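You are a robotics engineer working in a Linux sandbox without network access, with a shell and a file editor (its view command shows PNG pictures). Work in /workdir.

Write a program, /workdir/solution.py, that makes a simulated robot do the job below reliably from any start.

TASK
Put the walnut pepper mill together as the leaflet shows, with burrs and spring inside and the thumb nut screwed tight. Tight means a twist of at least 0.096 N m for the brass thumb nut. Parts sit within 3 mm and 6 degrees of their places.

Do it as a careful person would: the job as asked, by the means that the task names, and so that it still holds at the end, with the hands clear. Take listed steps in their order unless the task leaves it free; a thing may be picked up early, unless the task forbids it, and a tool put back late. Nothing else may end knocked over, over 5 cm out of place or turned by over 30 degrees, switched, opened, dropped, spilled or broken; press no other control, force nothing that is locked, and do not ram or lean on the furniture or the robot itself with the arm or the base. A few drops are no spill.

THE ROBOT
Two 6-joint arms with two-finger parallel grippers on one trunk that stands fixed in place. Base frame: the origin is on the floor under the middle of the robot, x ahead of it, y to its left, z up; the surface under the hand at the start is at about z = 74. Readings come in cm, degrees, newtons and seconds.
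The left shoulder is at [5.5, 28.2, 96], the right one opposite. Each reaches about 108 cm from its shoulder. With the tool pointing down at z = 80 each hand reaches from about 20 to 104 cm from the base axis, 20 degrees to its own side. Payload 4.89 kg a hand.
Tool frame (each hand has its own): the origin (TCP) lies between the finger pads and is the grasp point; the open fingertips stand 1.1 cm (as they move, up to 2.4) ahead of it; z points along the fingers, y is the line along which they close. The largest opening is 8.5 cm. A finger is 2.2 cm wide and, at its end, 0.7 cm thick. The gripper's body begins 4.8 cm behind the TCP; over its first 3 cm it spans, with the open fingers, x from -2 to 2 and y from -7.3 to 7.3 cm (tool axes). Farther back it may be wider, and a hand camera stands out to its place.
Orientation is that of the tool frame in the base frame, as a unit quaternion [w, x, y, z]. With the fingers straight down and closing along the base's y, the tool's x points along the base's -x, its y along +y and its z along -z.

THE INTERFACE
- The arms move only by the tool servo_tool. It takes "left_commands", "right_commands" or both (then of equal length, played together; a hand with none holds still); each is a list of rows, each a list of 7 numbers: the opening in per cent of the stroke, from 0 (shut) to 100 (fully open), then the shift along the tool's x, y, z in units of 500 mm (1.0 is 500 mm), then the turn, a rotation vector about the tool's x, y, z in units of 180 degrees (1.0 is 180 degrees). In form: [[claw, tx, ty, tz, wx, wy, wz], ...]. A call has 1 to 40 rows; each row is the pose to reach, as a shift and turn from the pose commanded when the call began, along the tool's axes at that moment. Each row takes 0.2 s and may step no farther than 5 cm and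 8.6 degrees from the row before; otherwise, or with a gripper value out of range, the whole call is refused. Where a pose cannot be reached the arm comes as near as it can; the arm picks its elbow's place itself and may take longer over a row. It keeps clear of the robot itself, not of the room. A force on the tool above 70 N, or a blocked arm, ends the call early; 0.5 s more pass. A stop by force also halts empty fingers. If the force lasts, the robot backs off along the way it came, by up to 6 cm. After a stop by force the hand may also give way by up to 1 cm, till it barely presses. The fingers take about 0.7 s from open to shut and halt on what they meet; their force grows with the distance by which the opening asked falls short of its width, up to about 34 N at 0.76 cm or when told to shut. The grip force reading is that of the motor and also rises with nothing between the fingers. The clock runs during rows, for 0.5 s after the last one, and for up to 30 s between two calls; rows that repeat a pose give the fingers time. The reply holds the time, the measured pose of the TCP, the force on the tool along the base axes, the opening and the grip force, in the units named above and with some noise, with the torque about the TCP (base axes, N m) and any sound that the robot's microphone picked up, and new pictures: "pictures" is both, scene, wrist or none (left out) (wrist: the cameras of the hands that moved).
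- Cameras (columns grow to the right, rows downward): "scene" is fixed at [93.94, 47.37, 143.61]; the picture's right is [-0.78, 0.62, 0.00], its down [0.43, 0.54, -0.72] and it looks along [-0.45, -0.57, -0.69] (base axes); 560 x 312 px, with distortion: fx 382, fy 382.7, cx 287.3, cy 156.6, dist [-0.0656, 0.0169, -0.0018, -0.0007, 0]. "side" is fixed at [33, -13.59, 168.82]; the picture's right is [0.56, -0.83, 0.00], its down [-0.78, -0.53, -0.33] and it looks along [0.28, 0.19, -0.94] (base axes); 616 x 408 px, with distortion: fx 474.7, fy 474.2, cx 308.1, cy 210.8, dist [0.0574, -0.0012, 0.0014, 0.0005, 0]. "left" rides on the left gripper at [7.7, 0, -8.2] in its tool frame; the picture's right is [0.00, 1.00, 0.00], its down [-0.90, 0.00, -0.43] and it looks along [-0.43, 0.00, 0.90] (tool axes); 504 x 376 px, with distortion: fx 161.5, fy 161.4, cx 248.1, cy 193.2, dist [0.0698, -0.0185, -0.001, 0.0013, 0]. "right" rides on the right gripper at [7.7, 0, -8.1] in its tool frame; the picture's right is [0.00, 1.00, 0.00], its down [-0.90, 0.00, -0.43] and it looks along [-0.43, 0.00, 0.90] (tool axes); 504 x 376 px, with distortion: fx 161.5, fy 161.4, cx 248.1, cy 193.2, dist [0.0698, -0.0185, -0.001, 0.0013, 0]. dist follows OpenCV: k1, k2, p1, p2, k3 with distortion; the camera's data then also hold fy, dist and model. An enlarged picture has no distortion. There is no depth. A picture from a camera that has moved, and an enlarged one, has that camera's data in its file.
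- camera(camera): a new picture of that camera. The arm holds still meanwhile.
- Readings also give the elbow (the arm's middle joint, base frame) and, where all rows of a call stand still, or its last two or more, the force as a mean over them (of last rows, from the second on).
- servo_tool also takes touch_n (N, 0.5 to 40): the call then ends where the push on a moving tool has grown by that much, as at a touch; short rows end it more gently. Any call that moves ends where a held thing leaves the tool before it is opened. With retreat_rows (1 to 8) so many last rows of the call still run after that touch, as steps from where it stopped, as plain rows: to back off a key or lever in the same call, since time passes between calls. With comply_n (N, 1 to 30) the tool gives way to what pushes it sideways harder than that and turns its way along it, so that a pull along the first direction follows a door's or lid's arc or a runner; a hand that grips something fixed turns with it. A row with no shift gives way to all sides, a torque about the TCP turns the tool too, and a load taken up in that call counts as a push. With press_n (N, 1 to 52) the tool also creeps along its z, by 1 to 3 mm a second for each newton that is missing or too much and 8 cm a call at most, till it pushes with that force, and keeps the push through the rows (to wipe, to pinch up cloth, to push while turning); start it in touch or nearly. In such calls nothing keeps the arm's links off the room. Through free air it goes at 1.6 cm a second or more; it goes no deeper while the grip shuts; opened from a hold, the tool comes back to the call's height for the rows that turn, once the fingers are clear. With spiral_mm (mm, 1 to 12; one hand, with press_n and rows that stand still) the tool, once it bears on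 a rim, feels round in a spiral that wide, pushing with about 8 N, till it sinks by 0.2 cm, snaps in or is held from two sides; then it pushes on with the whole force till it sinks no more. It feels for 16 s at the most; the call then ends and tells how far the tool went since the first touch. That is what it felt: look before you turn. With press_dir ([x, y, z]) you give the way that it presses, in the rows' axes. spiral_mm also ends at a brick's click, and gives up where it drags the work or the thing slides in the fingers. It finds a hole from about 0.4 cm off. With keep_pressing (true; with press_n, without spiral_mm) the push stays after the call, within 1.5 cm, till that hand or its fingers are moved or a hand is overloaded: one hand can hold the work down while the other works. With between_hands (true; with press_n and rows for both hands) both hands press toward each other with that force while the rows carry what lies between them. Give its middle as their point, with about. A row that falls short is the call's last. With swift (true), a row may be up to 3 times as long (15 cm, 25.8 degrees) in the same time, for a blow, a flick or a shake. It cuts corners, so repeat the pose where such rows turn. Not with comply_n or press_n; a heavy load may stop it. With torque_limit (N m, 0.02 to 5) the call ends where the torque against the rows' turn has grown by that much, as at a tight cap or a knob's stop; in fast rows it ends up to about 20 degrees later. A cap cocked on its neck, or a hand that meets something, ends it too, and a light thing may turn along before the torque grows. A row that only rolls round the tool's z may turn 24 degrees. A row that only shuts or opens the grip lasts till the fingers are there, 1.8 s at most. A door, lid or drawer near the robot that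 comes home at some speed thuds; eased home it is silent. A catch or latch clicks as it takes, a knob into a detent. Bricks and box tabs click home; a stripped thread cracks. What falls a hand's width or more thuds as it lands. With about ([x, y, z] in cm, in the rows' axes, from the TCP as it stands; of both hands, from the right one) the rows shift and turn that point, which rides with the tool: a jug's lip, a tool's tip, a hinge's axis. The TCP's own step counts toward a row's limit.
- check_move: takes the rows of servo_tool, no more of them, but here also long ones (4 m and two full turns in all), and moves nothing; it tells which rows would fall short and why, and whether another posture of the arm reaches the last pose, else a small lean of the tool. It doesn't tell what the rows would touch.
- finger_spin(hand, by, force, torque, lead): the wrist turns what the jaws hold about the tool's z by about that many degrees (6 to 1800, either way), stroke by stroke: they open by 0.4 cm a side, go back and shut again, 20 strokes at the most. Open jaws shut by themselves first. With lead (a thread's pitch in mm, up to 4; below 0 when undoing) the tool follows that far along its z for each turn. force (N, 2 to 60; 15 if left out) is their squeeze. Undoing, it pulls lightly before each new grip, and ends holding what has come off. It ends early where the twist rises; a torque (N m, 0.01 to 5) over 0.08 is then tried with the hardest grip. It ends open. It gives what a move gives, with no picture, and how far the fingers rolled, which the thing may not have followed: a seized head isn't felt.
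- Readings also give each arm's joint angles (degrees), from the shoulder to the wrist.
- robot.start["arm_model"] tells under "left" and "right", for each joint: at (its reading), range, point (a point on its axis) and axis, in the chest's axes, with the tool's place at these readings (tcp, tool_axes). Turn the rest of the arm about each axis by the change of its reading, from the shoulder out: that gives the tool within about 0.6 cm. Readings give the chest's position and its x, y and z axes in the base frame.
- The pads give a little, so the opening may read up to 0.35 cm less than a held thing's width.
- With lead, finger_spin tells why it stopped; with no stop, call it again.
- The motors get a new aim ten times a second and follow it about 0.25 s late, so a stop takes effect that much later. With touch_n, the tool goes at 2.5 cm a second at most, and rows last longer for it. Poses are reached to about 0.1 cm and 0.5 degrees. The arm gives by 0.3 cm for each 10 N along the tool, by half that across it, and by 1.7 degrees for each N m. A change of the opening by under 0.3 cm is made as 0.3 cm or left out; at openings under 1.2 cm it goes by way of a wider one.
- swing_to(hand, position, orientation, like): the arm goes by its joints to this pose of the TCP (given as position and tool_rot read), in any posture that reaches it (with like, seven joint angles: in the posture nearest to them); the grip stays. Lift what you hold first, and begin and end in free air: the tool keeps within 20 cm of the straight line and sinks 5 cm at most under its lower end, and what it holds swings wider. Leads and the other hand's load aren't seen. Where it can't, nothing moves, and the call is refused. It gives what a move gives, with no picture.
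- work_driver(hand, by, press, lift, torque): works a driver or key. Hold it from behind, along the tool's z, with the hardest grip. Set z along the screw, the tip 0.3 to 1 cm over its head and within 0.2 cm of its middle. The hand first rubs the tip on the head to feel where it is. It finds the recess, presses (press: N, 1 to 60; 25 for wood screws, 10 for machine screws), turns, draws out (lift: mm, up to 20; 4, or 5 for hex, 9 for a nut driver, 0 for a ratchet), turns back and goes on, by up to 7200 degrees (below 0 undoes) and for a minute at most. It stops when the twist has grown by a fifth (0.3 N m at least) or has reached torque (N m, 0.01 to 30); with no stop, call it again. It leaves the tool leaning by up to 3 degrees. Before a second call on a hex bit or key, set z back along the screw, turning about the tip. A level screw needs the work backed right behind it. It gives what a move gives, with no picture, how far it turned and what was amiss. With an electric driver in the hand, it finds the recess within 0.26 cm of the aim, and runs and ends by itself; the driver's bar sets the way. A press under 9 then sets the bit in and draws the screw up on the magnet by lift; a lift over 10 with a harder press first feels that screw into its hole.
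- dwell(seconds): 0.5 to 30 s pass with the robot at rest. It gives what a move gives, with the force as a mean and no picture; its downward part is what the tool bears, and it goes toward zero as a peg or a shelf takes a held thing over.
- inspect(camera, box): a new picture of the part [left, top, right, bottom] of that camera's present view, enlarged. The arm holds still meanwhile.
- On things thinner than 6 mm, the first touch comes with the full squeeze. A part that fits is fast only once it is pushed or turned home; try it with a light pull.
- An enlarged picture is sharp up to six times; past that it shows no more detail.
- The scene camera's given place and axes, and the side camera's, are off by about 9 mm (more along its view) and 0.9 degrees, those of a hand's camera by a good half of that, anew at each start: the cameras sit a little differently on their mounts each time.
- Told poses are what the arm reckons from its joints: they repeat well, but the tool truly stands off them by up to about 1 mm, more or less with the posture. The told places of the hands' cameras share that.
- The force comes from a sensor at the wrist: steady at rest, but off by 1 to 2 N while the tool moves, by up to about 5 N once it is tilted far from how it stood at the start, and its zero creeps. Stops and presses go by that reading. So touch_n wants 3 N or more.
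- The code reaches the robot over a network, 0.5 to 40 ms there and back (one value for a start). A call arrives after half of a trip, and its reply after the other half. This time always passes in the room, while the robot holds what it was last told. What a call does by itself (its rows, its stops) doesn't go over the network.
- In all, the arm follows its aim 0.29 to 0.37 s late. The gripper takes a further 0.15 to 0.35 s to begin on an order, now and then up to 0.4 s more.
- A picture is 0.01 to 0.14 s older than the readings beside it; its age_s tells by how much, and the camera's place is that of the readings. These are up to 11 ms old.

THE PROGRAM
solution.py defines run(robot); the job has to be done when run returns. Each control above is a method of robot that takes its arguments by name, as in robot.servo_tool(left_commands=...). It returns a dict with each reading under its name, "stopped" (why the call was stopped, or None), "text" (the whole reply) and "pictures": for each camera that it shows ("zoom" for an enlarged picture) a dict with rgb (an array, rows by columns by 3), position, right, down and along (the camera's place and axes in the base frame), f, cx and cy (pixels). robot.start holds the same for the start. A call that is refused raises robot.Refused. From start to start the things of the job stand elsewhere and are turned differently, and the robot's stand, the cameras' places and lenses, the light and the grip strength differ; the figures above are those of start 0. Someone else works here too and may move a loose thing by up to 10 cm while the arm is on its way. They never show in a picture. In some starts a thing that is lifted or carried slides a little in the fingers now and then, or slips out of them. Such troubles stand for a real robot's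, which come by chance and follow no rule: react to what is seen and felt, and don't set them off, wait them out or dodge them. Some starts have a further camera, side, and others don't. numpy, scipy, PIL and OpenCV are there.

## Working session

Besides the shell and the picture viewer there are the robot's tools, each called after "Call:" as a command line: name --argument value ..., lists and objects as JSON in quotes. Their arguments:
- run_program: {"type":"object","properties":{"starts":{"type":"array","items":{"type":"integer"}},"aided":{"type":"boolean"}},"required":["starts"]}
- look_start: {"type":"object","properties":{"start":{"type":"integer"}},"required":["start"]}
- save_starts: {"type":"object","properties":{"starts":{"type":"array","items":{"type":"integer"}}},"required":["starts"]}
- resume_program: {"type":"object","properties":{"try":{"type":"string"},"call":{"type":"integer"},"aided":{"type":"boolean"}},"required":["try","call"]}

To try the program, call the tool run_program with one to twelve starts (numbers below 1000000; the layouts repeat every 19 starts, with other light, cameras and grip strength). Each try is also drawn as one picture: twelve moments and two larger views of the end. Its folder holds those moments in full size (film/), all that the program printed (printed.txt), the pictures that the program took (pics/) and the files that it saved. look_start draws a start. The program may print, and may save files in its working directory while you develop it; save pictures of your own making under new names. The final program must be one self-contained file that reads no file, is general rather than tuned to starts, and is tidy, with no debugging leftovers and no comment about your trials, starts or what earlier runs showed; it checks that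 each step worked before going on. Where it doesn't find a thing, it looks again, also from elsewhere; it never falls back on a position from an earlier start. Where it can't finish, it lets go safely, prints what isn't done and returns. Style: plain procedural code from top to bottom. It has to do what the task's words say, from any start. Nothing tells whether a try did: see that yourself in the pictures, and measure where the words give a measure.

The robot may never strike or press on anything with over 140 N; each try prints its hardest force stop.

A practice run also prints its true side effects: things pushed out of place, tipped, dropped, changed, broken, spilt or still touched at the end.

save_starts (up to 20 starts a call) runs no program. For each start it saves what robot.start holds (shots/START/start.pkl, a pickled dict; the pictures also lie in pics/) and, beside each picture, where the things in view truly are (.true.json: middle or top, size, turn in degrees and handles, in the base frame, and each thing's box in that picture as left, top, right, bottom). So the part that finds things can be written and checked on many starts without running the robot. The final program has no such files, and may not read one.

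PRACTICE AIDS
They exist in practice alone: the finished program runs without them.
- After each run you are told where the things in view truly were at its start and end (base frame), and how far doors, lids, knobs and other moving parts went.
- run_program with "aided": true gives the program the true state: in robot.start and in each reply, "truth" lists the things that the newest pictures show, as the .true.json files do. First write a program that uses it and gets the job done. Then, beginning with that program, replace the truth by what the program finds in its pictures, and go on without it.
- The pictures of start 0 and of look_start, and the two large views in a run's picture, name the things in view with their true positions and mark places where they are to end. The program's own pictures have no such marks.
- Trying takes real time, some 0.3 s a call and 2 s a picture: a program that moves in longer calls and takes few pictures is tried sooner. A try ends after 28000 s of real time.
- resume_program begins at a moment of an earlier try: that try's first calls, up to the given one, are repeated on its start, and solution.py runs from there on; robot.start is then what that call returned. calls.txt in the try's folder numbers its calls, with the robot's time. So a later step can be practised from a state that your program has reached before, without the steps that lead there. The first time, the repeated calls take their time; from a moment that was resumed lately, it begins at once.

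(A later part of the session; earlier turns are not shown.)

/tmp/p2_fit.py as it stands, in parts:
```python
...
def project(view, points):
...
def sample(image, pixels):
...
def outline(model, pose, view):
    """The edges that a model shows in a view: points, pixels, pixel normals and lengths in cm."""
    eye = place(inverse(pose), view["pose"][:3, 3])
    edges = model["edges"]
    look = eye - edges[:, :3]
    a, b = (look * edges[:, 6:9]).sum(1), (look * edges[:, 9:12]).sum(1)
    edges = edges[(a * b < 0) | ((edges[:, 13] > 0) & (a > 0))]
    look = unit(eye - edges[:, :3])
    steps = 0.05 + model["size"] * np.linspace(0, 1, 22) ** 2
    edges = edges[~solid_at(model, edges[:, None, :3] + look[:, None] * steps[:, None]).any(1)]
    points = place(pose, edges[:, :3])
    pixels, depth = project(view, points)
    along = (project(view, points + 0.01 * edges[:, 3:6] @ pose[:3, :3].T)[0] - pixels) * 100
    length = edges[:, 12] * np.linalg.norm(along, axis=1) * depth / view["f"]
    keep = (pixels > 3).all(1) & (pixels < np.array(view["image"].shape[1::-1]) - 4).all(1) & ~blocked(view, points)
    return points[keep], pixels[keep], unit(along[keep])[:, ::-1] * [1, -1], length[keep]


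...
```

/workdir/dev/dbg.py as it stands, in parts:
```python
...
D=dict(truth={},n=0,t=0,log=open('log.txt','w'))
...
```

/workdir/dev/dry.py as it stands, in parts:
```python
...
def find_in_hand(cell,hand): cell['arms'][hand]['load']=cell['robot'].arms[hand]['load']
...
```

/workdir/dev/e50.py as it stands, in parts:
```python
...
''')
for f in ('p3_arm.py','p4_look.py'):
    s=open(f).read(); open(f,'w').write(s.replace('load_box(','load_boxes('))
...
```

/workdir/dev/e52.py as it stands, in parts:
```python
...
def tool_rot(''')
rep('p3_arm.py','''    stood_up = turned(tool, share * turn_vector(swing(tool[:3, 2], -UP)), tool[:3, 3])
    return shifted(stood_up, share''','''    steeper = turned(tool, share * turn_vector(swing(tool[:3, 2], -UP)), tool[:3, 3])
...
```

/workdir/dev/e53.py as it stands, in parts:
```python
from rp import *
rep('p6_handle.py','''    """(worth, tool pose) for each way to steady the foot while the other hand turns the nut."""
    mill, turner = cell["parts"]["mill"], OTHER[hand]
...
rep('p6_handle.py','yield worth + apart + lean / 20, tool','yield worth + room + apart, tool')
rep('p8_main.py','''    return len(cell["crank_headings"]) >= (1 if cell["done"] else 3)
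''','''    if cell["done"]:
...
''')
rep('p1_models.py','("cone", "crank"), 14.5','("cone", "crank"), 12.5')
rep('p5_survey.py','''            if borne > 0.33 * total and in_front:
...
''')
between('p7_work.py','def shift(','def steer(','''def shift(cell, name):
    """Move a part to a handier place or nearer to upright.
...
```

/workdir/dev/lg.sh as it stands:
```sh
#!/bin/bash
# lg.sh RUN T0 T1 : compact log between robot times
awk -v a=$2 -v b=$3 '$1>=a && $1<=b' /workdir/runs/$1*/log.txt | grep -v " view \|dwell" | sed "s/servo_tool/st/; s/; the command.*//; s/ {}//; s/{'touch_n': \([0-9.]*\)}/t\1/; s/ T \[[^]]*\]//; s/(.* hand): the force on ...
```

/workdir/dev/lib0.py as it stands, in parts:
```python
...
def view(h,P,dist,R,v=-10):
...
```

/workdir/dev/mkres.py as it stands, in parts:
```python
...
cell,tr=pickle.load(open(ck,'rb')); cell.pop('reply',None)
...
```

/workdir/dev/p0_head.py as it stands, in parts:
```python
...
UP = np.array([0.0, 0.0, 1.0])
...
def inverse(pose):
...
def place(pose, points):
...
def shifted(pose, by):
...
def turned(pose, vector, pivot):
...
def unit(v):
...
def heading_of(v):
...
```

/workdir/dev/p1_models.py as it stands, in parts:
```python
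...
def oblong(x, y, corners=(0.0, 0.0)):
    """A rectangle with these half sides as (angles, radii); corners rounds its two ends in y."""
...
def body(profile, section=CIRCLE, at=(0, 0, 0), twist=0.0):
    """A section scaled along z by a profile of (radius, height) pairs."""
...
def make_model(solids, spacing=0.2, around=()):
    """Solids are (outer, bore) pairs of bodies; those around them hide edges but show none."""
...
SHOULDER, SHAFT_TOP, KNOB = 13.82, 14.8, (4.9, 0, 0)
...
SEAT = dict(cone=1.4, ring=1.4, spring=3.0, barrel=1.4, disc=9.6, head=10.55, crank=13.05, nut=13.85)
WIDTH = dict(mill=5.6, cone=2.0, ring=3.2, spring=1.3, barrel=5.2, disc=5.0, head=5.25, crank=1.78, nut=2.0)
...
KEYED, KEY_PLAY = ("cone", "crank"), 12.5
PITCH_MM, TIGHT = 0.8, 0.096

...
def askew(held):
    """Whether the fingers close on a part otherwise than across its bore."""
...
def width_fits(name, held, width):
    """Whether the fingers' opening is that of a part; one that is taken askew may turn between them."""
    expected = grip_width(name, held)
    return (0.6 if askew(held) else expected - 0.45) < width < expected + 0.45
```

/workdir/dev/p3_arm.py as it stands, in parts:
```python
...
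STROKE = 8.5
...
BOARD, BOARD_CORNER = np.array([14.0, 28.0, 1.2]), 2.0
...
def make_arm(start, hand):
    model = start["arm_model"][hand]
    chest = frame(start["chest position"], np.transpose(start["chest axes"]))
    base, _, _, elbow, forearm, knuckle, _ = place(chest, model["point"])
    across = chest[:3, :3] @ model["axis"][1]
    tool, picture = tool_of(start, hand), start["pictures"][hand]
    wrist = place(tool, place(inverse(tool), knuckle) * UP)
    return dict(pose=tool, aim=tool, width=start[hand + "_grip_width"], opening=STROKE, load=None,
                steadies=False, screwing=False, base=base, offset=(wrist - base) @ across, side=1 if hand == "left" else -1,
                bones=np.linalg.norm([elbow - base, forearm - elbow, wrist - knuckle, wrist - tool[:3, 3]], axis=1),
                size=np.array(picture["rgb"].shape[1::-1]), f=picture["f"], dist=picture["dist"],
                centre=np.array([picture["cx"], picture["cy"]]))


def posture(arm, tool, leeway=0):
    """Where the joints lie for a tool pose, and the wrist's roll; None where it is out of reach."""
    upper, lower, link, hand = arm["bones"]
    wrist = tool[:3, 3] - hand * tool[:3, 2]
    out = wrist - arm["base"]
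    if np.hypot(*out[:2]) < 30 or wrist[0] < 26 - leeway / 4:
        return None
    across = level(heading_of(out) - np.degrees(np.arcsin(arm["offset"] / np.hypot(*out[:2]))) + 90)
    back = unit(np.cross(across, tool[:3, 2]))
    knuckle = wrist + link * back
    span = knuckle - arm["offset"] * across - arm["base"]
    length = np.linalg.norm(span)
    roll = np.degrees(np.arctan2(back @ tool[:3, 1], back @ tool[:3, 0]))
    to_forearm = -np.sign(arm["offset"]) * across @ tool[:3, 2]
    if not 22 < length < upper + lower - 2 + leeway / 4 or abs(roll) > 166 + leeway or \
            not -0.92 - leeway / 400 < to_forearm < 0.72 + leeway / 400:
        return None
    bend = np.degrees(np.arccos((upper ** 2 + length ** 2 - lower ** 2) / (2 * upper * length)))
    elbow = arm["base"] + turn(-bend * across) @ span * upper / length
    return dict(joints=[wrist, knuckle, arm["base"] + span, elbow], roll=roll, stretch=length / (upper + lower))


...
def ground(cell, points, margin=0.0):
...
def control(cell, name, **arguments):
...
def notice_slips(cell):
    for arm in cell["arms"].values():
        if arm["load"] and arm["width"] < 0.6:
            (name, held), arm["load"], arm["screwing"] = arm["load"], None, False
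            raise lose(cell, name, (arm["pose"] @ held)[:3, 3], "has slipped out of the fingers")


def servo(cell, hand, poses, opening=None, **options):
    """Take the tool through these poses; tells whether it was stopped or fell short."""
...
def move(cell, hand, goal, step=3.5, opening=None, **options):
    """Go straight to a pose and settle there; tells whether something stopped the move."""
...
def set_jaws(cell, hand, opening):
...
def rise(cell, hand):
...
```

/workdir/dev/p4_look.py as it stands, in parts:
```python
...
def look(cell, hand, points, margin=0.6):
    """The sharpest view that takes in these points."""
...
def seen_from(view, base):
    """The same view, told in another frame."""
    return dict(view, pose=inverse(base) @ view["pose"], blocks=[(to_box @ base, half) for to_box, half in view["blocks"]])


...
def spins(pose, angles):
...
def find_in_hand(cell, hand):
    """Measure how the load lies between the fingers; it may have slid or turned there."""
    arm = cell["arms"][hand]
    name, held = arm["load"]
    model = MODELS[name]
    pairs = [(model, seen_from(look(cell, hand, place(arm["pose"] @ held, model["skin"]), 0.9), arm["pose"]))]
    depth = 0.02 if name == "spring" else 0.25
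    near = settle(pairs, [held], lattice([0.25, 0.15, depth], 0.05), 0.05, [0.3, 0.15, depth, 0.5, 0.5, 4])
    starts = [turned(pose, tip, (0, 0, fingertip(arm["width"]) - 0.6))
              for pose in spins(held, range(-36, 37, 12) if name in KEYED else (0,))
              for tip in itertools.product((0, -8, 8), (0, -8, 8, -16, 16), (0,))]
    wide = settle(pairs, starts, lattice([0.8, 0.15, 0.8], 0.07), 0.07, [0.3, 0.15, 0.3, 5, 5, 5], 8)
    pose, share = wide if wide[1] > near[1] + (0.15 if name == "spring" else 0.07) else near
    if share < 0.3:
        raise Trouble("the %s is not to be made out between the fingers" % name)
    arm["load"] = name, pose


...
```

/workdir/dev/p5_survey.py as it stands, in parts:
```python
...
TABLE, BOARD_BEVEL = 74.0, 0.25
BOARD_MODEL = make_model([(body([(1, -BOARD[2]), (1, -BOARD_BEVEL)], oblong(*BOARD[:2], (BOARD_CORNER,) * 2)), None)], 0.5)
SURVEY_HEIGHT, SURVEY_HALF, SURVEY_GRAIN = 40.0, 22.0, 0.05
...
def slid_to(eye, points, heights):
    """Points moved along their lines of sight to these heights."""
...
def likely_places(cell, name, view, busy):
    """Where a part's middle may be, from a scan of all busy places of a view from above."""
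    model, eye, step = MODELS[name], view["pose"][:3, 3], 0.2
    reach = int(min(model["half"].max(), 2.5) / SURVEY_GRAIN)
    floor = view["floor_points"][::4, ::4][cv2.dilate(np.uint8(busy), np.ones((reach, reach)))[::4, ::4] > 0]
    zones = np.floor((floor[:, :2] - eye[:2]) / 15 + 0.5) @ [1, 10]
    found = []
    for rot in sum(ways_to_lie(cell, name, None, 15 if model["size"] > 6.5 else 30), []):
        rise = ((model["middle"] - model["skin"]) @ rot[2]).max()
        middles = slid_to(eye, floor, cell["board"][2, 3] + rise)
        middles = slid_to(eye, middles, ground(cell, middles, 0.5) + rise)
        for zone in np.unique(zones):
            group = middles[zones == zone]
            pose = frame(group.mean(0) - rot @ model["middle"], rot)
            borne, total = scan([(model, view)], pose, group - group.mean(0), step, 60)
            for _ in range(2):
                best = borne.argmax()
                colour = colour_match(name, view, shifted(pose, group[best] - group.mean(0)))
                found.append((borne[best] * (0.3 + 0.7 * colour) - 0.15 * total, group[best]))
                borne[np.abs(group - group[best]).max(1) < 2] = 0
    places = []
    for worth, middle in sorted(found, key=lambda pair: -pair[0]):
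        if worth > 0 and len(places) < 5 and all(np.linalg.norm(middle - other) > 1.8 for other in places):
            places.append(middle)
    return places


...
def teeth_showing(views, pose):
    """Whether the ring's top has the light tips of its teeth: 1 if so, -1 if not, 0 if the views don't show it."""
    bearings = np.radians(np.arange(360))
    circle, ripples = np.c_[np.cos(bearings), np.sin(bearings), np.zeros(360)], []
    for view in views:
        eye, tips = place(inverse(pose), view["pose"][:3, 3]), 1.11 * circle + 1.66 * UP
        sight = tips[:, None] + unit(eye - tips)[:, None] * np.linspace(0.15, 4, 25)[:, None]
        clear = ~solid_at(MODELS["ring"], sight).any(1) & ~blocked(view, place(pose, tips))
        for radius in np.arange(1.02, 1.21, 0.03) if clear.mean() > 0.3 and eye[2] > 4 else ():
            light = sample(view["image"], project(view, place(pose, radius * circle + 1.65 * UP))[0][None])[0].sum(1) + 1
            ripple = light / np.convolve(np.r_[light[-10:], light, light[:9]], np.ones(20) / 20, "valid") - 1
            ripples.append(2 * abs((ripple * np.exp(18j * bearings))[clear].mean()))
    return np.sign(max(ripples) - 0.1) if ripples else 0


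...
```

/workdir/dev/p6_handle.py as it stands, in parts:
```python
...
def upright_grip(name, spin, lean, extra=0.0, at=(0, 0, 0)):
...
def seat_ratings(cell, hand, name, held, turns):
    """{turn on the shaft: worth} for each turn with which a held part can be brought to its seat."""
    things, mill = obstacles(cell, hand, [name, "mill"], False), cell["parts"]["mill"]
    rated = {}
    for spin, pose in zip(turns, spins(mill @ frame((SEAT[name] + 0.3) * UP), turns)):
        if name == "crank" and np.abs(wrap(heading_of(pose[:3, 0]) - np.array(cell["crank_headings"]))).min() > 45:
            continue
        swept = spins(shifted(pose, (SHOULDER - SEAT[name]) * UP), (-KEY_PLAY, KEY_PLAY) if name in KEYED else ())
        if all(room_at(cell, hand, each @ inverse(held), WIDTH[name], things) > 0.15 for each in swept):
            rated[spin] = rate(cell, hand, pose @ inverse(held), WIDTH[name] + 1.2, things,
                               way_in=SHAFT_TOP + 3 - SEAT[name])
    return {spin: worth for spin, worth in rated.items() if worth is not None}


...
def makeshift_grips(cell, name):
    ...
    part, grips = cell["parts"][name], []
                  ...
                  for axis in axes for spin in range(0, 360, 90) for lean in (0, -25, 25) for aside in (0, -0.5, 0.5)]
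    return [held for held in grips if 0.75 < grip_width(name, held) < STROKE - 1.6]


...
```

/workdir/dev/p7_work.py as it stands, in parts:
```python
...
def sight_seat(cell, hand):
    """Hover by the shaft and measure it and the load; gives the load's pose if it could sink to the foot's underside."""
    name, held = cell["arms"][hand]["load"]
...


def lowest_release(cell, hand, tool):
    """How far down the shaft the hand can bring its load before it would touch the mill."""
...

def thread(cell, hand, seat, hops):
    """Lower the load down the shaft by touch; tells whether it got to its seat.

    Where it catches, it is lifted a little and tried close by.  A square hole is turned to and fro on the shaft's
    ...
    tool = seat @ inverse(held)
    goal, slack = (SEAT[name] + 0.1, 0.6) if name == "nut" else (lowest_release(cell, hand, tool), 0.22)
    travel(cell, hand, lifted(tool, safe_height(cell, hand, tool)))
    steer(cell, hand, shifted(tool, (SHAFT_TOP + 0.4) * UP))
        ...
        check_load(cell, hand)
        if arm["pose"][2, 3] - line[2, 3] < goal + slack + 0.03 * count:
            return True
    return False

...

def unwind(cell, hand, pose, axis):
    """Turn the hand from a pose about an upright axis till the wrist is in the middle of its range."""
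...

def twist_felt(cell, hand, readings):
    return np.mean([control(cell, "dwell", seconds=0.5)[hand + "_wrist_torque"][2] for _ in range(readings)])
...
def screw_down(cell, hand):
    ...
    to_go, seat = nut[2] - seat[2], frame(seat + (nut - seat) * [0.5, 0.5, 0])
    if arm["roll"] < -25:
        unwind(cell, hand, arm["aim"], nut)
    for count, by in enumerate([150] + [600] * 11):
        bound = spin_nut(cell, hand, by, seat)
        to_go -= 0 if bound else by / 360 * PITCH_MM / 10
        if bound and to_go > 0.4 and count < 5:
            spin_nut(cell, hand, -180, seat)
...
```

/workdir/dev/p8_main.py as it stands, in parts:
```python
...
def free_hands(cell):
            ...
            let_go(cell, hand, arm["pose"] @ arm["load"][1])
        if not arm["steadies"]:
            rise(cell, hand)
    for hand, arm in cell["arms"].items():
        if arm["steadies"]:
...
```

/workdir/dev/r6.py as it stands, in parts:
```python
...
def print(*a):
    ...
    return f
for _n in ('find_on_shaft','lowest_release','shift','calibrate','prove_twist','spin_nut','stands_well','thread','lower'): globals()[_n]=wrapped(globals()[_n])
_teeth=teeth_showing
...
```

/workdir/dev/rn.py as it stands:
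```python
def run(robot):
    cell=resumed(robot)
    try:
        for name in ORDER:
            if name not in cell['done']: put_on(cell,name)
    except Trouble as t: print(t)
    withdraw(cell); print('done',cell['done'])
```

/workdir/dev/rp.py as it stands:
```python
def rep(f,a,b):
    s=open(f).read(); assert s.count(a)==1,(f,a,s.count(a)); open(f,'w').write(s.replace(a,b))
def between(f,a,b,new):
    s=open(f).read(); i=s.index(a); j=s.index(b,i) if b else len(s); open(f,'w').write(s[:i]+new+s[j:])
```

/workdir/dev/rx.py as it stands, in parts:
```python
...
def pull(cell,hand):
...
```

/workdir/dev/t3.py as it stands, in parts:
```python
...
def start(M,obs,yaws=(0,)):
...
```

```bash
cd /workdir/dev; python - <<'E'
from rp import *
rep('p1_models.py','PITCH_MM, TIGHT = 0.8, 0.096','PITCH_MM, FIRST_TURN, TIGHT = 0.8, 60, 0.096')
rep('p4_look.py','''    depth = 0.02 if name == "spring" else 0.25
''','''    depth, lead = (0.03, 0.15) if name in ("spring", "nut") else (0.25, 0.07)
''')
rep('p4_look.py','''near[1] + (0.15 if name == "spring" else 0.07) else near''','''near[1] + lead else near''')
rep('p6_handle.py','''    rated = {}
    for spin, pose in zip''','''    rated, sweeps = {}, (-KEY_PLAY, KEY_PLAY) if name in KEYED else (-FIRST_TURN,) if name == "nut" else ()
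    for spin, pose in zip''')
rep('p6_handle.py','''(SHOULDER - SEAT[name]) * UP), (-KEY_PLAY, KEY_PLAY) if name in KEYED else ())''','''(SHOULDER - SEAT[name]) * UP), sweeps)''')
rep('p6_handle.py','''if 0.75 < grip_width''','''if 0.8 < grip_width''')
rep('p3_arm.py','''        if arm["load"] and arm["width"] < 0.6:''','''        if arm["load"] and arm["width"] < (1.6 if arm["screwing"] else 0.72):''')
rep('p1_models.py','''(0.6 if askew(held) else expected - 0.45)''','''(0.72 if askew(held) else expected - 0.45)''')
rep('p7_work.py','''def thread(cell, hand, seat, hops):
    """Lower the load down the shaft by touch; tells whether it got to its seat.
''','''def bites(cell, hand):
    """Give the nut a first turn under a light push; tells whether it then holds against a light pull."""
    arm = cell["arms"][hand]
    axis = (arm["aim"] @ arm["load"][1])[:3, 3]
    *turning, end = [turned(arm["aim"], -spin * UP, axis) for spin in np.linspace(0, FIRST_TURN, 9)]
    servo(cell, hand, [shifted(pose, -0.1 * UP) for pose in turning + [end] * 3])
    pushed = arm["pose"][2, 3]
    move(cell, hand, shifted(end, 0.3 * UP), 0.1)
    fast = arm["pose"][2, 3] < pushed + 0.17
    move(cell, hand, end)
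    return fast


def thread(cell, hand, seat, hops):
    """Lower the load down the shaft by touch; tells whether it got to its seat, or the nut onto its thread.
''')
rep('p7_work.py','''    goal, slack = (SEAT[name] + 0.1, 0.6) if name == "nut" else (lowest_release(cell, hand, tool), 0.22)
''','''    goal = SEAT[name] - 0.3 if name == "nut" else lowest_release(cell, hand, tool)
''')
rep('p7_work.py','''        if arm["pose"][2, 3] - line[2, 3] < goal + slack + 0.03 * count:
            return True''','''        if bites(cell, hand) if name == "nut" else arm["pose"][2, 3] - line[2, 3] < goal + 0.22 + 0.03 * count:
            return True''')
between('p7_work.py','def unwind(','def twist_felt','''def centre_on_nut(cell, hand, seat):
    """Open the fingers, roll the wrist back to the middle of its range and set the hand true to the nut."""
    arm = cell["arms"][hand]
    set_jaws(cell, hand, WIDTH["nut"] + 1.0)
    servo(cell, hand, spins(shifted(arm["aim"], 0.2 * UP), np.linspace(0, arm["roll"], 2 + int(abs(arm["roll"]) / 8))))
    arm["load"] = "nut", upright_grip("nut", heading_of(arm["aim"][:3, 0]), 0, 0.1)
    move(cell, hand, seat @ inverse(arm["load"][1]))


def spin_nut(cell, hand, by, seat):
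    """Turn the nut stroke by stroke; tells whether the twist rose."""
    arm = cell["arms"][hand]
    reply = control(cell, "finger_spin", hand=hand, by=by, force=20, torque=1.9 * TIGHT, lead=PITCH_MM * np.sign(by))
    arm["aim"] = arm["pose"]
    notice_slips(cell)
    centre_on_nut(cell, hand, seat)
    return "twist" in (reply["stopped"] or "")


''')
rep('p7_work.py','''    if arm["roll"] < -25:
        unwind(cell, hand, arm["aim"], nut)
    for count, by in enumerate([150] + [600] * 11):
        bound = spin_nut(cell, hand, by, seat)
        to_go -= 0 if bound else by / 360 * PITCH_MM / 10
        if bound and to_go > 0.4 and count < 5:''','''    centre_on_nut(cell, hand, seat)
    for count in range(11):
        bound = spin_nut(cell, hand, 600, seat)
        to_go -= 0 if bound else 600 / 360 * PITCH_MM / 10
        if bound and to_go > 0.4 and count < 4:''')
rep('p8_main.py','''        if not arm["steadies"]:
            rise(cell, hand)
''','''        if not arm["load"] and not arm["steadies"] and arm["opening"] < 1.5:
            set_jaws(cell, hand, arm["width"] + 1.5)
        if not arm["steadies"]:
            rise(cell, hand)
''')
E
sed -n '/^def between/,$p' rp.py; sed -n '/^def centre_on_nut/,/^def fasten/p' p7_work.py; cat dry.py
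```

```text
def between(f,a,b,new):
    s=open(f).read(); i=s.index(a); j=s.index(b,i) if b else len(s); open(f,'w').write(s[:i]+new+s[j:])
def centre_on_nut(cell, hand, seat):
    """Open the fingers, roll the wrist back to the middle of its range and set the hand true to the nut."""
    arm = cell["arms"][hand]
    set_jaws(cell, hand, WIDTH["nut"] + 1.0)
    servo(cell, hand, spins(shifted(arm["aim"], 0.2 * UP), np.linspace(0, arm["roll"], 2 + int(abs(arm["roll"]) / 8))))
    arm["load"] = "nut", upright_grip("nut", heading_of(arm["aim"][:3, 0]), 0, 0.1)
    move(cell, hand, seat @ inverse(arm["load"][1]))


def spin_nut(cell, hand, by, seat):
    """Turn the nut stroke by stroke; tells whether the twist rose."""
    arm = cell["arms"][hand]
    reply = control(cell, "finger_spin", hand=hand, by=by, force=20, torque=1.9 * TIGHT, lead=PITCH_MM * np.sign(by))
    arm["aim"] = arm["pose"]
    notice_slips(cell)
    centre_on_nut(cell, hand, seat)
    return "twist" in (reply["stopped"] or "")


def twist_felt(cell, hand, readings):
    return np.mean([control(cell, "dwell", seconds=0.5)[hand + "_wrist_torque"][2] for _ in range(readings)])


def prove_twist(cell, hand):
    """Turn the nut on in small steps with the hardest grip; gives the twist that it has stood."""
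    arm = cell["arms"][hand]
    at_ease, twists = twist_felt(cell, hand, 6), [0.0]
    set_jaws(cell, hand, 0)
    check_load(cell, hand)
    while len(twists) < 28 and twists[-1] < 1.9 * TIGHT:
        servo(cell, hand, spins(arm["aim"], (1.5, 1.5)))
        twists.append(twist_felt(cell, hand, 3) - at_ease)
    set_jaws(cell, hand, WIDTH["nut"] + 1.0)
    return max(twists)


def screw_down(cell, hand):
    """Run the nut down its thread and tighten it; a nut that binds early is backed off and started again."""
    arm, bindings = cell["arms"][hand], 0
    nut, seat = (arm["pose"] @ arm["load"][1])[:3, 3], place(cell["parts"]["mill"], SEAT["nut"] * UP)
    to_go, seat = nut[2] - seat[2], frame(seat + (nut - seat) * [0.5, 0.5, 0])
    centre_on_nut(cell, hand, seat)
    for count in range(11):
        bound = spin_nut(cell, hand, 600, seat)
        to_go -= 0 if bound else 600 / 360 * PITCH_MM / 10
        if bound and to_go > 0.4 and count < 4:
            spin_nut(cell, hand, -180, seat)
        elif bound or to_go < -0.25:
            twist, bindings = prove_twist(cell, hand), bindings + bound
            print("the nut stands a twist of %.2f N m" % twist)
            if twist > 1.4 * TIGHT or bindings == 3:
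                return
    raise Trouble("the nut does not come tight")


def fasten(cell):
# kinematic dry run: fake robot, perfect perception
import sys,json
exec(open('dv.py').read())
import builtins
NAMES['mill foot']='mill'
G=globals()
W={}; S={}
def say(*a):
    S['log'].append(' '.join(map(str,a)))
    if S['verbose']: builtins.print('%5.0f'%S['t'],*a)
G['print']=lambda *a: say('PRINT',*a)
def layout(k,rng):
    st=L(f'../shots/{k}/start.pkl'); T={}
    for f in glob.glob(f'../shots/{k}/pics/*.true.json'):
        j=json.load(open(f)); j=j['things'] if isinstance(j,dict) else j
        for t in j: T[t['name']]=t
    b=T['grey plastic board']; board=frame(b['centre'][:2]+[b['foot_top_z'][1]],turn([0,0,b['yaw']+90])); c=dict(board=board)
    parts={}
    for n,t in T.items():
        if n not in NAMES: continue
        n=NAMES[n]; p=truth_pose(t)
        if t['tilt']>5:
            mid=np.array(t['centre'])
            if t['tilt']<40:
                l=place(inverse(board),mid); out=board[:3,0]*np.sign(l[0]) if abs(l[0])/14>abs(l[1])/28 else board[:3,1]*np.sign(l[1])
                rot=turn(np.cross(UP,out)*t['tilt'])@turn([0,0,t['yaw']])
            else: rot=turn(level(rng.uniform(0,360))*t['tilt'])
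            p=frame(mid-rot@MODELS[n]['middle'],rot)
        parts[n]=at_rest(c,n,p)
    return st,board,parts
def fall(n,pose,rng):
    tilt=angle(pose[:3,2],UP); half=MODELS[n]['half']; steep=np.degrees(np.arctan2(half[:2].max(),half[2]))
    if n=='crank': steep=50
    rests=[0,*TOPPLED.get(n,()),180]
    if tilt<steep-3: r=0
    else: r=min(rests[1:],key=lambda r:abs(r-tilt)) if len(rests)>2 else (0 if tilt<88 else 180)
    if n=='spring' and r==180: pose=pose@frame(2.4*UP,turn([180,0,0])); r=0; tilt=180-tilt
    ax=unit(np.cross(UP,pose[:3,2])) if 0.01<tilt<179.99 else np.array([1.,0,0])
    pose=turned(pose,ax*(r-tilt),place(pose,MODELS[n]['middle']))
    return at_rest(S,n,pose)
class Fake:
    class Refused(Exception): pass
    def __init__(s,st):
        s.start=st; s.arms={h:make_arm(st,h) for h in HANDS}
    def reply(s,stopped=None):
        r=dict(stopped=stopped,text='',time=S['t'])
        for h,a in s.arms.items():
            x,y,z,w=Rotation.from_matrix(a['pose'][:3,:3]).as_quat(); stn=posture(a,a['pose'],12)
            r.update({h+'_position':list(a['pose'][:3,3]),h+'_tool_rot':[w,x,y,z],h+'_grip_width':a['width'],h+'_wrist_torque':[0,0,S.get('tw',0)],h+'_joint angles':[0]*7})
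        return r
    def dwell(s,seconds): S['t']+=seconds; return s.reply()
    def finger_spin(s,hand,by,**k): S['t']+=60; S['spun']=S.get('spun',0)+by; return s.reply('twist' if S['spun']>2000 else None)
    def servo_tool(s,touch_n=None,**k):
        (key,rows),=k.items(); hand=key[:-9]; a=s.arms[hand]; assert 1<=len(rows)<=40
        start=prev=a['pose']; S['calls']+=1; S['t']+=.5+.2*len(rows)
        for r in rows:
            p=start@frame(np.array(r[1:4])*50,turn(np.array(r[4:])*180)); d=inverse(prev)@p; tv=turn_vector(d[:3,:3])
            if np.linalg.norm(d[:3,3])>5 or np.linalg.norm(tv)>(24 if np.linalg.norm(tv[:2])<.01 and np.linalg.norm(d[:3,3])<.01 else 8.6): say('!! REFUSED step',d[:3,3],tv); raise s.Refused('step')
            prev=p
        if S.get('spun',0)>2000 and a['load'] and a['width']<2.2: S['tw']=S.get('tw',0)+.05
        worst=(9,None)
        for r in rows:
            p=start@frame(np.array(r[1:4])*50,turn(np.array(r[4:])*180)); a['pose']=p; want=r[0]/100*STROKE
            if posture(a,p,8) is None: say('!! posture',hand,p[:3,3])
            if a['load']:
                n,held=a['load']
                if want>a['width']+.3:
                    pose=p@held; a['load']=None; a['width']=want
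                    if n!='mill' and np.linalg.norm((pose-W['mill'])[:2,3])<.8:
                        say('seated',n,'from',np.round(pose[2,3]-W['mill'][2,3]-SEAT[n],2)); S['on'][n]=frame([0,0,SEAT[n]],inverse(W['mill'])[:3,:3]@pose[:3,:3])
                    else: W[n]=fall(n,pose,S['rng']); say('put',n,W[n][:3,3],'tilt %.0f -> %.0f'%(angle(pose[:3,2],UP),angle(W[n][:3,2],UP)))
            elif want<.3 and a['width']>.3:
                a['width']=0
                for n,pose in [(n,W['mill']@q) for n,q in S['on'].items() if n=='nut']+sorted(W.items(),key=lambda e:np.linalg.norm((e[1]@frame(MODELS[e[0]]['middle']*[0,0,1])-p)[:2,3])):
                    if np.linalg.norm(place(inverse(p)@pose,MODELS[n]['core'])-[0,0,1.5],axis=1).min()<(2.2 if n=='barrel' else 1.5):
                        held=inverse(p)@pose; a['width']=grip_width(n,held)
                        if not (n=='mill' and S['cell']['arms'][hand]['steadies']):
                            a['load']=n,held; W.pop(n,None); S['on'].pop(n,None); say('took',n,hand,'tilt %.0f'%angle(pose[:3,2],UP),'lean %.0f'%angle(p[:3,2],-UP))
                        break
            elif want>.3: a['width']=want
            c=dict(board=S['board'],parts={n:q for n,q in W.items() if not(n=='mill' and S['cell']['arms'][hand]['steadies'])},arms=s.arms)
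            room=room_at(c,hand,p,a['width'],obstacles(c,hand),leeway=8)
            if -8<room<worst[0]: worst=(room,p[:3,3])
        if worst[0]<-.12: say('!! room %.2f'%worst[0],hand,worst[1],a['load'] and a['load'][0],'w',a['width'])
        a=s.arms[hand]
        if a['load'] and S['rng'].random()<S['slip'] and a['load'][0]!='mill' and not S['cell']['arms'][hand]['screwing'] and abs(a['pose'][2,3]-start[2,3])>.5 and np.linalg.norm((a['pose']-W['mill'])[:2,3])>6:
            n,held=a['load']; a['load']=None; a['width']=0; W[n]=scatter(n,(a['pose']@held)[:3,3],3); say('SLIP',n,W[n][:3,3],'tilt %.0f'%angle(W[n][:3,2],UP)); return s.reply('left the tool')
        return s.reply()
def scatter(n,near,r):
    rng=S['rng']
    for k in range(1000):
        spot=near+rng.normal(0,r+k/100,3); way=ways_to_lie(dict(board=S['board'],done=[]),n,None,9); way=way[rng.integers(len(way))]; rot=way[rng.integers(len(way))]
        p=at_rest(S,n,frame(spot-rot@MODELS[n]['middle'],rot)); sk=place(p,MODELS[n]['skin']); ob=on_board(S,sk)
        if ob.any()!=ob.all() or place(inverse(S['board']),sk)[:,0].max()>13: continue
        if all(np.linalg.norm(sk[:,None,:2]-place(q,MODELS[m]['skin'])[None,:,:2],axis=2).min()>.5 for m,q in W.items() if m!=n): return p
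def find_board(cell):
    S['cell']=cell
    for hand,arm in cell['arms'].items():
        move(cell,hand,lifted(arm['aim'],TABLE+36)); move(cell,hand,frame([62,22*arm['side'],TABLE+36],tool_rot(180)))
        arm['lens']=arm['mount']=inverse(tool_of(cell['robot'].start,hand))@camera_of(cell['robot'].start['pictures'][hand])
    cell['board']=S['board']
def overview(cell,hand,middle):
    park(cell,OTHER[hand]); stand=frame([middle[0]+3.5,middle[1],cell['board'][2,3]+SURVEY_HEIGHT-8],tool_rot(180))
    while posture(cell['arms'][hand],stand) is None: stand=eased(cell['arms'][hand],stand,.2)
    travel(cell,hand,stand,STROKE); return middle
def guesses(cell,view,names): return [(1,n,W[n],view) for n in names if n in W and np.abs(W[n][:2,3]-view[:2]).max()<20]
def sort_out(found): return {n:p for _,n,p,_ in found}
def look(cell,hand,points,margin=0): S['t']+=1; S['looks']+=1; return dict(blocks=[])
def find_in_hand(cell,hand): cell['arms'][hand]['load']=cell['robot'].arms[hand]['load']
def measure_part(cell,name,views): cell['parts'][name]=W[name]
def fit_mill(cell,views): cell['parts']['mill']=frame(W['mill'][:3,3],turn([0,0,heading_of(cell['parts']['mill'][:3,0])])); W['mill']=cell['parts']['mill']
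def find_on_shaft(cell,hand,name):
    mill,arm=cell['parts']['mill'],cell['arms'][hand]
    choices={heading:(0,frame(place(mill,(SHAFT_TOP+6)*UP),tool_rot(heading))) for heading in (180,110,250)}; choices['as it is']=0.5,arm['aim']
    _,views=views_of_mill(cell,hand,choices,0.5,None)
    if len(views)<2: say('one view only',name)
    if name not in S['on']: return None
    cell['parts'][name]=W['mill']@S['on'][name]
    if name=='crank': W['mill']=frame(W['mill'][:3,3],cell['parts'][name][:3,:3]); S['on'][name]=frame(SEAT[name]*UP)
    return 0.
def dry(k,seed,slip=0.,verbose=False,scramble=0):
    rng=np.random.default_rng(seed); MODELS['mill']=mill_model([]); st,board,parts=layout(k,rng)
    S.clear(); S.update(board=board,t=0,calls=0,looks=0,log=[],verbose=verbose,rng=rng,slip=slip,on={}); W.clear(); W.update(parts)
    for n in rng.permutation(ORDER)[:scramble]: W[n]=scatter(n,W[n][:3,3],4); say('scrambled',n,W[n][:3,3],'tilt %.0f'%angle(W[n][:3,2],UP))
    t=time.time(); run(Fake(st))
    odd=[l for l in S['log'] if l.startswith(('!!','one view')) or l.startswith('PRINT') and not l.endswith((' is on','together','N m','the fingers'))]
    builtins.print(k,seed,S['log'][-1],'| t %.0f calls %d cpu %.0f'%(S['t'],S['calls'],time.time()-t),'moves',' '.join(l.split()[1] for l in S['log'] if l.startswith('put')),'slips',sum(l.startswith('SLIP') for l in S['log']),flush=True)
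    for l in list(dict.fromkeys(odd))[:5]: builtins.print('     ',odd.count(l),'x',l)
if __name__=='__main__':
    a=sys.argv[1:]
    for k in eval(a[0]): dry(k%19,k,float(a[1]),bool(int(a[2])),int(a[3]))
```

```bash
cd /workdir/dev; python - <<'E'
from rp import *
rep('dry.py',"def find_in_hand(","def bites(cell,hand): return True\ndef find_in_hand(")
rep('r6.py',"'thread','lower')","'thread','lower','bites')")
E
cat > rx.py <<'E'
_fm=fit_mill
def fit_mill(cell,views):
    _fm(cell,views)
    if not D.get('once'): D['once']=1; cell['parts']['mill']=shifted(cell['parts']['mill'],[-.22,.2,0])
E
cat r6.py rx.py rn.py > rz.py; python mkres.py 029_start83 nut_245 rz.py
```

```text
/workdir/runs/029_start83/ck_nut_245.pkl
```

Call:
resume_program --try "029_start83" --call 245 --aided true

```text
start 83: the program ran to its end; ended at 945 s after 186 calls; force stops 0; side effects: none; picture: runs/033_start83/film.png
truly, at the start (base frame, cm): mill foot middle [76.2, 4.6, 82.6], turned 22.0 degrees; white cone burr middle [49.8, -13.1, 74.8], turned -70.0 degrees; grey ring burr middle [58.7, -8.6, 76.1], turned -114.0 degrees; steel spring middle [78.2, -10.8, 76.4], turned 86.0 degrees; walnut barrel middle [59.8, 10.9, 79.6], turned 165.0 degrees; brass bearing disc middle [76.7, -28.6, 75.7], turned -76.0 degrees; walnut mill head middle [71.0, -5.7, 76.4], turned -170.0 degrees; brass crank middle [57.3, -21.7, 76.3], turned 0.0 degrees; brass thumb nut middle [50.1, -0.9, 74.9], turned -71.0 degrees; grey plastic board middle [65.8, -12.0, 74.6], turned -90.0 degrees; pepper mill leaflet middle [91.4, -14.2, 87.3], turned -90.0 degrees; herb rub tin middle [38.8, 51.5, 75.2], turned -79.0 degrees
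truly, at the end (base frame, cm): mill foot middle [76.0, 4.7, 82.6], turned 25.0 degrees; walnut barrel middle [75.9, 4.7, 81.0], turned 129.0 degrees; brass bearing disc middle [75.9, 4.7, 85.3], turned -174.0 degrees; walnut mill head middle [75.9, 4.7, 87.0], turned 167.0 degrees; brass crank middle [76.9, 2.5, 89.3], turned -68.0 degrees; brass thumb nut middle [76.0, 4.7, 90.1], turned 87.0 degrees; herb rub tin middle [38.8, 51.5, 75.2], turned -79.0 degrees; brown gift box right inner wall middle [39.5, 60.8, 74.1], turned to -0.0 degrees (shut 90.0, open 0.0); brown gift box right wall top middle [39.5, 63.8, 74.1], turned to -0.0 degrees (shut 90.0, open 0.0); brown gift box right back ear middle [47.3, 67.8, 74.1], turned to 0.0 degrees (shut 90.0, open 0.0); brown gift box right outer wall middle [39.5, 66.9, 74.1], turned to -0.0 degrees (shut 90.0, open 0.0); brown gift box right lid wing middle [55.2, 68.8, 74.1], turned to 0.0 degrees (shut 90.0, open 0.0); brown gift box right front ear middle [31.7, 67.8, 74.1], turned to -0.0 degrees (shut 90.0, open 0.0); brown gift box back wall middle [47.4, 78.0, 74.1], turned to -0.0 degrees (shut 90.0, open 0.0); brown gift box middle [39.5, 78.0, 74.1], turned -90.0 degrees
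truly, parts that move: brown gift box right inner wall turns from 90 (shut) to 0 (open) degrees: -0 at the start, -0 to -0 on the way, -0 at the end; brown gift box right wall top turns from 90 (shut) to 0 (open) degrees: -0 at the start, -0 to -0 on the way, -0 at the end; brown gift box right back ear turns from 90 (shut) to 0 (open) degrees: 0 at the start, 0 to 0 on the way, 0 at the end; brown gift box right outer wall turns from 90 (shut) to 0 (open) degrees: -0 at the start, -0 to -0 on the way, -0 at the end; brown gift box right lid wing turns from 90 (shut) to 0 (open) degrees: 0 at the start, 0 to 0 on the way, 0 at the end; brown gift box right front ear turns from 90 (shut) to 0 (open) degrees: -0 at the start, -0 to -0 on the way, -0 at the end; brown gift box back wall turns from 90 (shut) to 0 (open) degrees: -0 at the start, -0 to -0 on the way, -0 at the end
910 #418 the nut stands a twist of 0.18 N m
945 #431 done ['cone', 'ring', 'spring', 'barrel', 'disc', 'head', 'crank', 'nut']
```

```bash
cd /workdir/dev; ./lg.sh 033_start83 580 1200 150 | grep -v "st right 2 .* w 1.9" | head -120
```

```text
583.2 #264 st right 22 [67.61 -4.3  95.97] F [0.6, -0.3, -0.2] w 1.96 j7 -118.1  
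585.3 #265 st right 3 [70.62  1.37 94.71] F [0.3, -0.1, -0.5] w 1.96 j7 -133.7  
586.9 #267 st right 4 [74.65 11.16 94.69] F [0.7, 0.1, -0.4] w 1.96 j7 -128.8  
586.9    fit ['mill'] [4, 5] 0.42 [75.95  4.76 75.22] z [-0. -0.  1.] yaw -67.5
586.9    fit ['nut'] [6] 0.52 [-0.13  0.    2.73] z [ 0.02  0.   -1.  ] yaw 179.6
586.9    fit ['nut'] [6] 0.59 [-0.27 -0.03  2.93] z [ 0.04  0.02 -1.  ] yaw 178.7
591.6 #271 st right 3 [75.7   5.   93.12] F [0.6, 0.0, 0.0] w 1.96 j7 -131.9  
592.8 #272 st right 3 [75.88  4.92 93.15] F [0.7, 0.4, -0.2] w 1.96 j7 -132.0  
594.1 #273 st right 3 [75.81  4.95 93.12] F [0.9, 0.3, -0.1] w 1.96 j7 -131.9  
596.2 #274 st right 18 t4 [75.76  4.95 92.67] F [0.9, 0.4, 0.6] w 1.96 j7 -131.9 stopped in row 8 TOUCH
596.2 == lower ['right', 13.549999999999999, 0.1] -> 14.699642589429317
599.1 #275 st right 11 [75.75  4.9  92.68] F [1.2, 0.3, 3.4] w 1.96 j7 -71.6  
600.7 #276 st right 5 [75.73  4.88 93.  ] F [1.2, 0.2, -0.5] w 1.96 j7 -71.9  
601.8 == bites ['right'] -> False
603.2 #278 st right 4 [75.72  4.86 93.06] F [0.5, 0.3, -0.5] w 1.96 j7 -71.9  
606.1 #279 st right 11 [75.96  4.77 93.03] F [0.9, 0.1, -0.6] w 1.96 j7 -131.9  
608.7 #280 st right 17 t4 [75.98  4.73 92.34] F [2.0, -0.9, 0.5] w 1.96 j7 -131.8 stopped in row 10 TOUCH
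608.7 == lower ['right', 13.549999999999999, 0.1] -> 14.369642589429318
611.6 #281 st right 11 [75.95  4.73 92.32] F [0.8, -1.3, 4.0] w 1.96 j7 -71.6  
613.2 #282 st right 5 [75.95  4.77 92.34] F [0.4, 0.0, -7.6] w 1.96 j7 -71.7  
614.3 == bites ['right'] -> True
614.3 == thread ['right'] -> True
615.9 #284 st right 3 [75.91  4.75 92.32] F [0.8, 0.5, 0.7] w 3.04 j7 -71.8  
618.6 #285 st right 10 [75.92  4.82 92.51] F [0.4, 0.1, 0.6] w 3.04 j7 0.2  
619.6 #286 st right 2 [75.83  4.9  91.87] F [0.6, 0.0, 0.0] w 3.04 j7 -0.3  
660.0 #287 finger_spin right 0 {'hand': 'right', 'by': 600, 'force': 20, 'torque': 0.1824, 'lead': np.float64(0.8)} [75.92  4.7  91.8 ] F [0.7, 0.3, -
661.2 #288 st right 3 [75.93  4.7  91.8 ] F [0.6, 0.2, -0.3] w 3.11 j7 59.7  
663.7 #289 st right 9 [75.85  4.68 91.97] F [0.6, 0.3, -0.6] w 3.11 j7 -0.1  
664.7 #290 st right 2 [75.81  4.87 91.79] F [0.9, -0.5, -0.1] w 3.11 j7 0.3  
664.7 == spin_nut ['right'] -> False
705.4 #291 finger_spin right 0 {'hand': 'right', 'by': 600, 'force': 20, 'torque': 0.1824, 'lead': np.float64(0.8)} [75.92  4.71 91.86] F [0.4, 0.0, 0
706.7 #292 st right 3 [75.92  4.71 91.86] F [0.4, 0.0, 0.4] w 3.08 j7 60.6  
709.1 #293 st right 9 [75.9   4.65 91.98] F [0.5, -0.2, 0.1] w 3.08 j7 -0.4  
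710.2 #294 st right 2 [75.84  4.8  91.78] F [1.0, -0.2, 0.2] w 3.08 j7 -0.2  
710.2 == spin_nut ['right'] -> False
750.6 #295 finger_spin right 0 {'hand': 'right', 'by': 600, 'force': 20, 'torque': 0.1824, 'lead': np.float64(0.8)} [75.94  4.68 91.74] F [-0.2, -0.4,
751.8 #296 st right 3 [75.94  4.68 91.74] F [-0.2, -0.3, -0.1] w 3.04 j7 59.8  
754.3 #297 st right 9 [75.92  4.66 91.93] F [0.5, -0.3, 0.1] w 3.04 j7 -0.3  
755.3 #298 st right 2 [75.83  4.95 91.83] F [0.5, 0.1, -0.2] w 3.04 j7 0.1  
755.3 == spin_nut ['right'] -> False
782.5 #299 finger_spin right 0 {'hand': 'right', 'by': 600, 'force': 20, 'torque': 0.1824, 'lead': np.float64(0.8)} [75.89  4.79 91.81] F [0.3, -0.2, 
783.8 #300 st right 3 [75.89  4.79 91.8 ] F [0.4, -0.2, -0.4] w 3.04 j7 97.2  
787.2 #301 st right 14 [75.89  4.77 92.  ] F [0.6, 0.2, 0.3] w 3.04 j7 0.0  
788.3 #302 st right 2 [75.84  4.9  91.9 ] F [0.7, -0.1, 0.2] w 3.04 j7 0.2  
788.3 == spin_nut ['right'] -> True
796.4 #309 st right 3 [75.85  4.87 91.82] F [1.3, -1.5, 0.0] w 1.96 j7 0.3  
910.3 #418 st right 3 [75.78  4.9  91.81] F [0.2, 0.2, 0.7] w 2.97 j7 40.6  
910.3 == prove_twist ['right'] -> 0.18000000000000002
910.3 PRINT the nut stands a twist of 0.18 N m
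912.0 #419 st right 3 [75.78  4.9  91.81] F [0.4, 0.2, 0.7] w 4.17 j7 40.6  
913.2 #420 st right 3 [75.79  4.92 94.39] F [0.5, -0.3, 0.0] w 4.17 j7 40.6  
917.5 #421 st right 18 [ 45.8  -45.88 105.22] F [0.6, 0.3, 0.4] w 4.17 j7 -24.9  
919.4 #422 st left 3 [75.71  5.54 77.38] F [-1.2, -0.1, 2.0] w 8.47 j7 122.4  
922.0 #423 st left 10 [73.62 13.27 78.18] F [-1.3, -0.4, 1.8] w 8.47 j7 110.4  
924.9 #424 st left 11 [73.64 13.36 94.45] F [-1.3, 0.1, 2.1] w 8.47 j7 110.3  
929.7 #425 st left 21 [ 45.94  46.09 105.04] F [-0.2, -1.0, -0.4] w 8.47 j7 -25.6  
931.6 #426 st right 3 [ 45.8  -45.85 105.22] F [0.6, 0.2, 0.0] w 1.47 j7 -24.7  
936.1 #427 st right 15 [70.03 -0.71 96.21] F [0.4, -0.3, 0.1] w 1.47 j7 92.9  
938.7 #429 st right 5 [83.63 -4.33 96.05] F [0.4, -0.1, 0.5] w 1.47 j7 87.1  
938.7    fit [] [7, 8] 0.62 [76.14  4.71 75.17] z [-0.02  0.    1.  ] yaw -68.0
938.7    fit [] [7, 8] 0.62 [76.17  4.71 75.17] z [-0.02  0.    1.  ] yaw -67.3
938.7    fit ['mill'] [7, 8] 0.45 [75.77  4.88 75.22] z [ 0.01 -0.01  1.  ] yaw -67.2
938.7 == find_on_shaft ['right', 'nut'] -> -0.06936450054069176
938.7 PRINT the nut is on
944.9 #431 st right 17 [ 45.78 -45.86 105.29] F [0.8, 0.3, 0.7] w 1.47 j7 -25.1  
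944.9 PRINT done ['cone', 'ring', 'spring', 'barrel', 'disc', 'head', 'crank', 'nut']
```

```bash
cd /workdir/dev; awk 'length>120 {print FILENAME": "FNR": "length}' p[0-9]_*.py; cat mk.sh; python - <<'E'
import ast,re,glob
src=''.join(open(f).read() for f in sorted(glob.glob('p[0-9]_*.py')))
t=ast.parse(src)
top=[]
for n in t.body:
    if isinstance(n,(ast.FunctionDef,ast.ClassDef)): top.append(n.name)
    elif isinstance(n,ast.Assign):
        for x in ast.walk(n.targets[0]):
            if isinstance(x,ast.Name): top.append(x.id)
loads={x.id for x in ast.walk(t) if isinstance(x,ast.Name) and isinstance(x.ctx,ast.Load)}
print('unused top',[n for n in top if n not in loads]); print('dups',{n for n in top if top.count(n)>1})
import builtins
for f in t.body:
    if isinstance(f,ast.FunctionDef):
        st={x.id for x in ast.walk(f) if isinstance(x,ast.Name) and isinstance(x.ctx,ast.Store)}|{a.arg for x in ast.walk(f) if isinstance(x,ast.arguments) for a in x.args+x.kwonlyargs+([x.kwarg] if x.kwarg else [])}|{x.name for x in ast.walk(f) if isinstance(x,ast.ExceptHandler) and x.name}
        ld={x.id for x in ast.walk(f) if isinstance(x,ast.Name) and isinstance(x.ctx,ast.Load)}
        u=st-ld-{'_'}; und=ld-st-set(top)-set(dir(builtins))-{'np','cv2','itertools','cdist','Rotation'}; sh=st&set(top)
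        if u or und or sh: print(f.name,'unused',u,'undefined',und,'shadows',sh)
E
```

```text
p3_arm.py: 28: 124
p4_look.py: 32: 123
p5_survey.py: 4: 123
p5_survey.py: 249: 121
p7_work.py: 129: 121
#!/bin/bash
cd /workdir/dev; cat "$@" > ../solution.py
unused top ['run']
dups set()
outline unused set() undefined set() shadows {'look'}
posture unused set() undefined set() shadows {'lower'}
likely_places unused set() undefined set() shadows {'rise'}
```

```bash
cd /workdir/dev; python - <<'E'
from rp import *
rep('p3_arm.py','''    return dict(pose=tool, aim=tool, width=start[hand + "_grip_width"], opening=STROKE, load=None,
                steadies=False, screwing=False, base=base, offset=(wrist - base) @ across, side=1 if hand == "left" else -1,
''','''    return dict(pose=tool, aim=tool, width=start[hand + "_grip_width"], opening=STROKE, load=None, steadies=False,
                screwing=False, base=base, offset=(wrist - base) @ across, side=1 if hand == "left" else -1,
''')
rep('p4_look.py','''    return dict(view, pose=inverse(base) @ view["pose"], blocks=[(to_box @ base, half) for to_box, half in view["blocks"]])''','''    blocks = [(to_box @ base, half) for to_box, half in view["blocks"]]
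    return dict(view, pose=inverse(base) @ view["pose"], blocks=blocks)''')
rep('p5_survey.py','''BOARD_MODEL = make_model([(body([(1, -BOARD[2]), (1, -BOARD_BEVEL)], oblong(*BOARD[:2], (BOARD_CORNER,) * 2)), None)], 0.5)''','''BOARD_SECTION = oblong(*BOARD[:2], (BOARD_CORNER, BOARD_CORNER))
BOARD_MODEL = make_model([(body([(1, -BOARD[2]), (1, -BOARD_BEVEL)], BOARD_SECTION), None)], 0.5)''')
rep('p5_survey.py','''            light = sample(view["image"], project(view, place(pose, radius * circle + 1.65 * UP))[0][None])[0].sum(1) + 1
''','''            pixels = project(view, place(pose, radius * circle + 1.65 * UP))[0]
            light = sample(view["image"], pixels[None])[0].sum(1) + 1
''')
rep('p7_work.py','''    """Hover by the shaft and measure it and the load; gives the load's pose if it could sink to the foot's underside."""''','''    """Hover by the shaft and measure it and the load; gives the foot's pose, turned as the load is to go on."""''')
rep('p2_fit.py','''    look = eye - edges[:, :3]
    a, b = (look * edges[:, 6:9]).sum(1), (look * edges[:, 9:12]).sum(1)''','''    sight = eye - edges[:, :3]
    a, b = (sight * edges[:, 6:9]).sum(1), (sight * edges[:, 9:12]).sum(1)''')
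rep('p2_fit.py','''    look = unit(eye - edges[:, :3])''','''    sight = unit(eye - edges[:, :3])''')
rep('p2_fit.py','''+ look[:, None] *''','''+ sight[:, None] *''')
rep('p3_arm.py','upper, lower, link, hand = arm["bones"]','upper, fore, link, hand = arm["bones"]')
rep('p3_arm.py','< upper + lower - 2','< upper + fore - 2')
rep('p3_arm.py','- lower ** 2)','- fore ** 2)')
rep('p3_arm.py','(upper + lower))','(upper + fore))')
rep('p5_survey.py','''        rise = ((model["middle"] - model["skin"]) @ rot[2]).max()
        middles = slid_to(eye, floor, cell["board"][2, 3] + rise)
        middles = slid_to(eye, middles, ground(cell, middles, 0.5) + rise)''','''        height = ((model["middle"] - model["skin"]) @ rot[2]).max()
        middles = slid_to(eye, floor, cell["board"][2, 3] + height)
        middles = slid_to(eye, middles, ground(cell, middles, 0.5) + height)''')
E
awk 'length>120 {print FILENAME": "FNR": "length}' p[0-9]_*.py; grep -n "lower" p3_arm.py; ./mk.sh p[0-9]_*.py; mkdir -p bak34; cp p[0-9]_*.py bak34/; (OMP_NUM_THREADS=1 python dry.py "[0,5,7]" 0 0 0 > d1.txt 2>&1 &) ; OMP_NUM_THREADS=1 python dry.py "[2,11,13]" 0.02 0 0; sleep 20; cat d1.txt
```

```text
103:    """A part's pose, raised or lowered till it touches the board or the table."""
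2 2 PRINT the mill is put together | t 882 calls 284 cpu 42 moves  slips 0
11 11 PRINT the mill is put together | t 1007 calls 329 cpu 54 moves mill cone cone slips 0
      1 x !! room -0.82 right [67.271  9.556 77.259] cone w 2.3063541186066754
      1 x !! room -0.48 right [67.271  9.556 77.259] None w 3.5063541186066756
13 13 PRINT the mill is put together | t 969 calls 314 cpu 49 moves mill nut slips 0
0 0 PRINT the mill is put together | t 926 calls 298 cpu 48 moves nut slips 0
5 5 PRINT the mill is put together | t 1010 calls 333 cpu 60 moves mill nut nut slips 0
7 7 PRINT the mill is put together | t 925 calls 289 cpu 36 moves  slips 0
```

```bash
cd /workdir/dev; OMP_NUM_THREADS=1 python dry.py "[0]" 0 1 0 | tail -14; grep -c "shift \['nut'\]" /workdir/runs/02[6-9]_start{57,76,89,70}/log.txt 2>/dev/null
```

```text
  554 seated nut from -0.0
  554 PRINT the nut stands a twist of 0.00 N m
  621 took nut left tilt 0 lean 0
  687 seated nut from -0.0
  687 PRINT the nut stands a twist of 0.00 N m
  754 took nut left tilt 0 lean 0
  820 seated nut from -0.0
  820 PRINT the nut stands a twist of 0.00 N m
  887 took nut left tilt 0 lean 0
  898 seated nut from -0.0
  898 PRINT the nut stands a twist of 0.20 N m
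  922 PRINT the nut is on
  926 PRINT the mill is put together
0 0 PRINT the mill is put together | t 926 calls 298 cpu 49 moves nut slips 0
/workdir/runs/028_start76/log.txt:1
/workdir/runs/029_start89/log.txt:0
/workdir/runs/028_start70/log.txt:0
```

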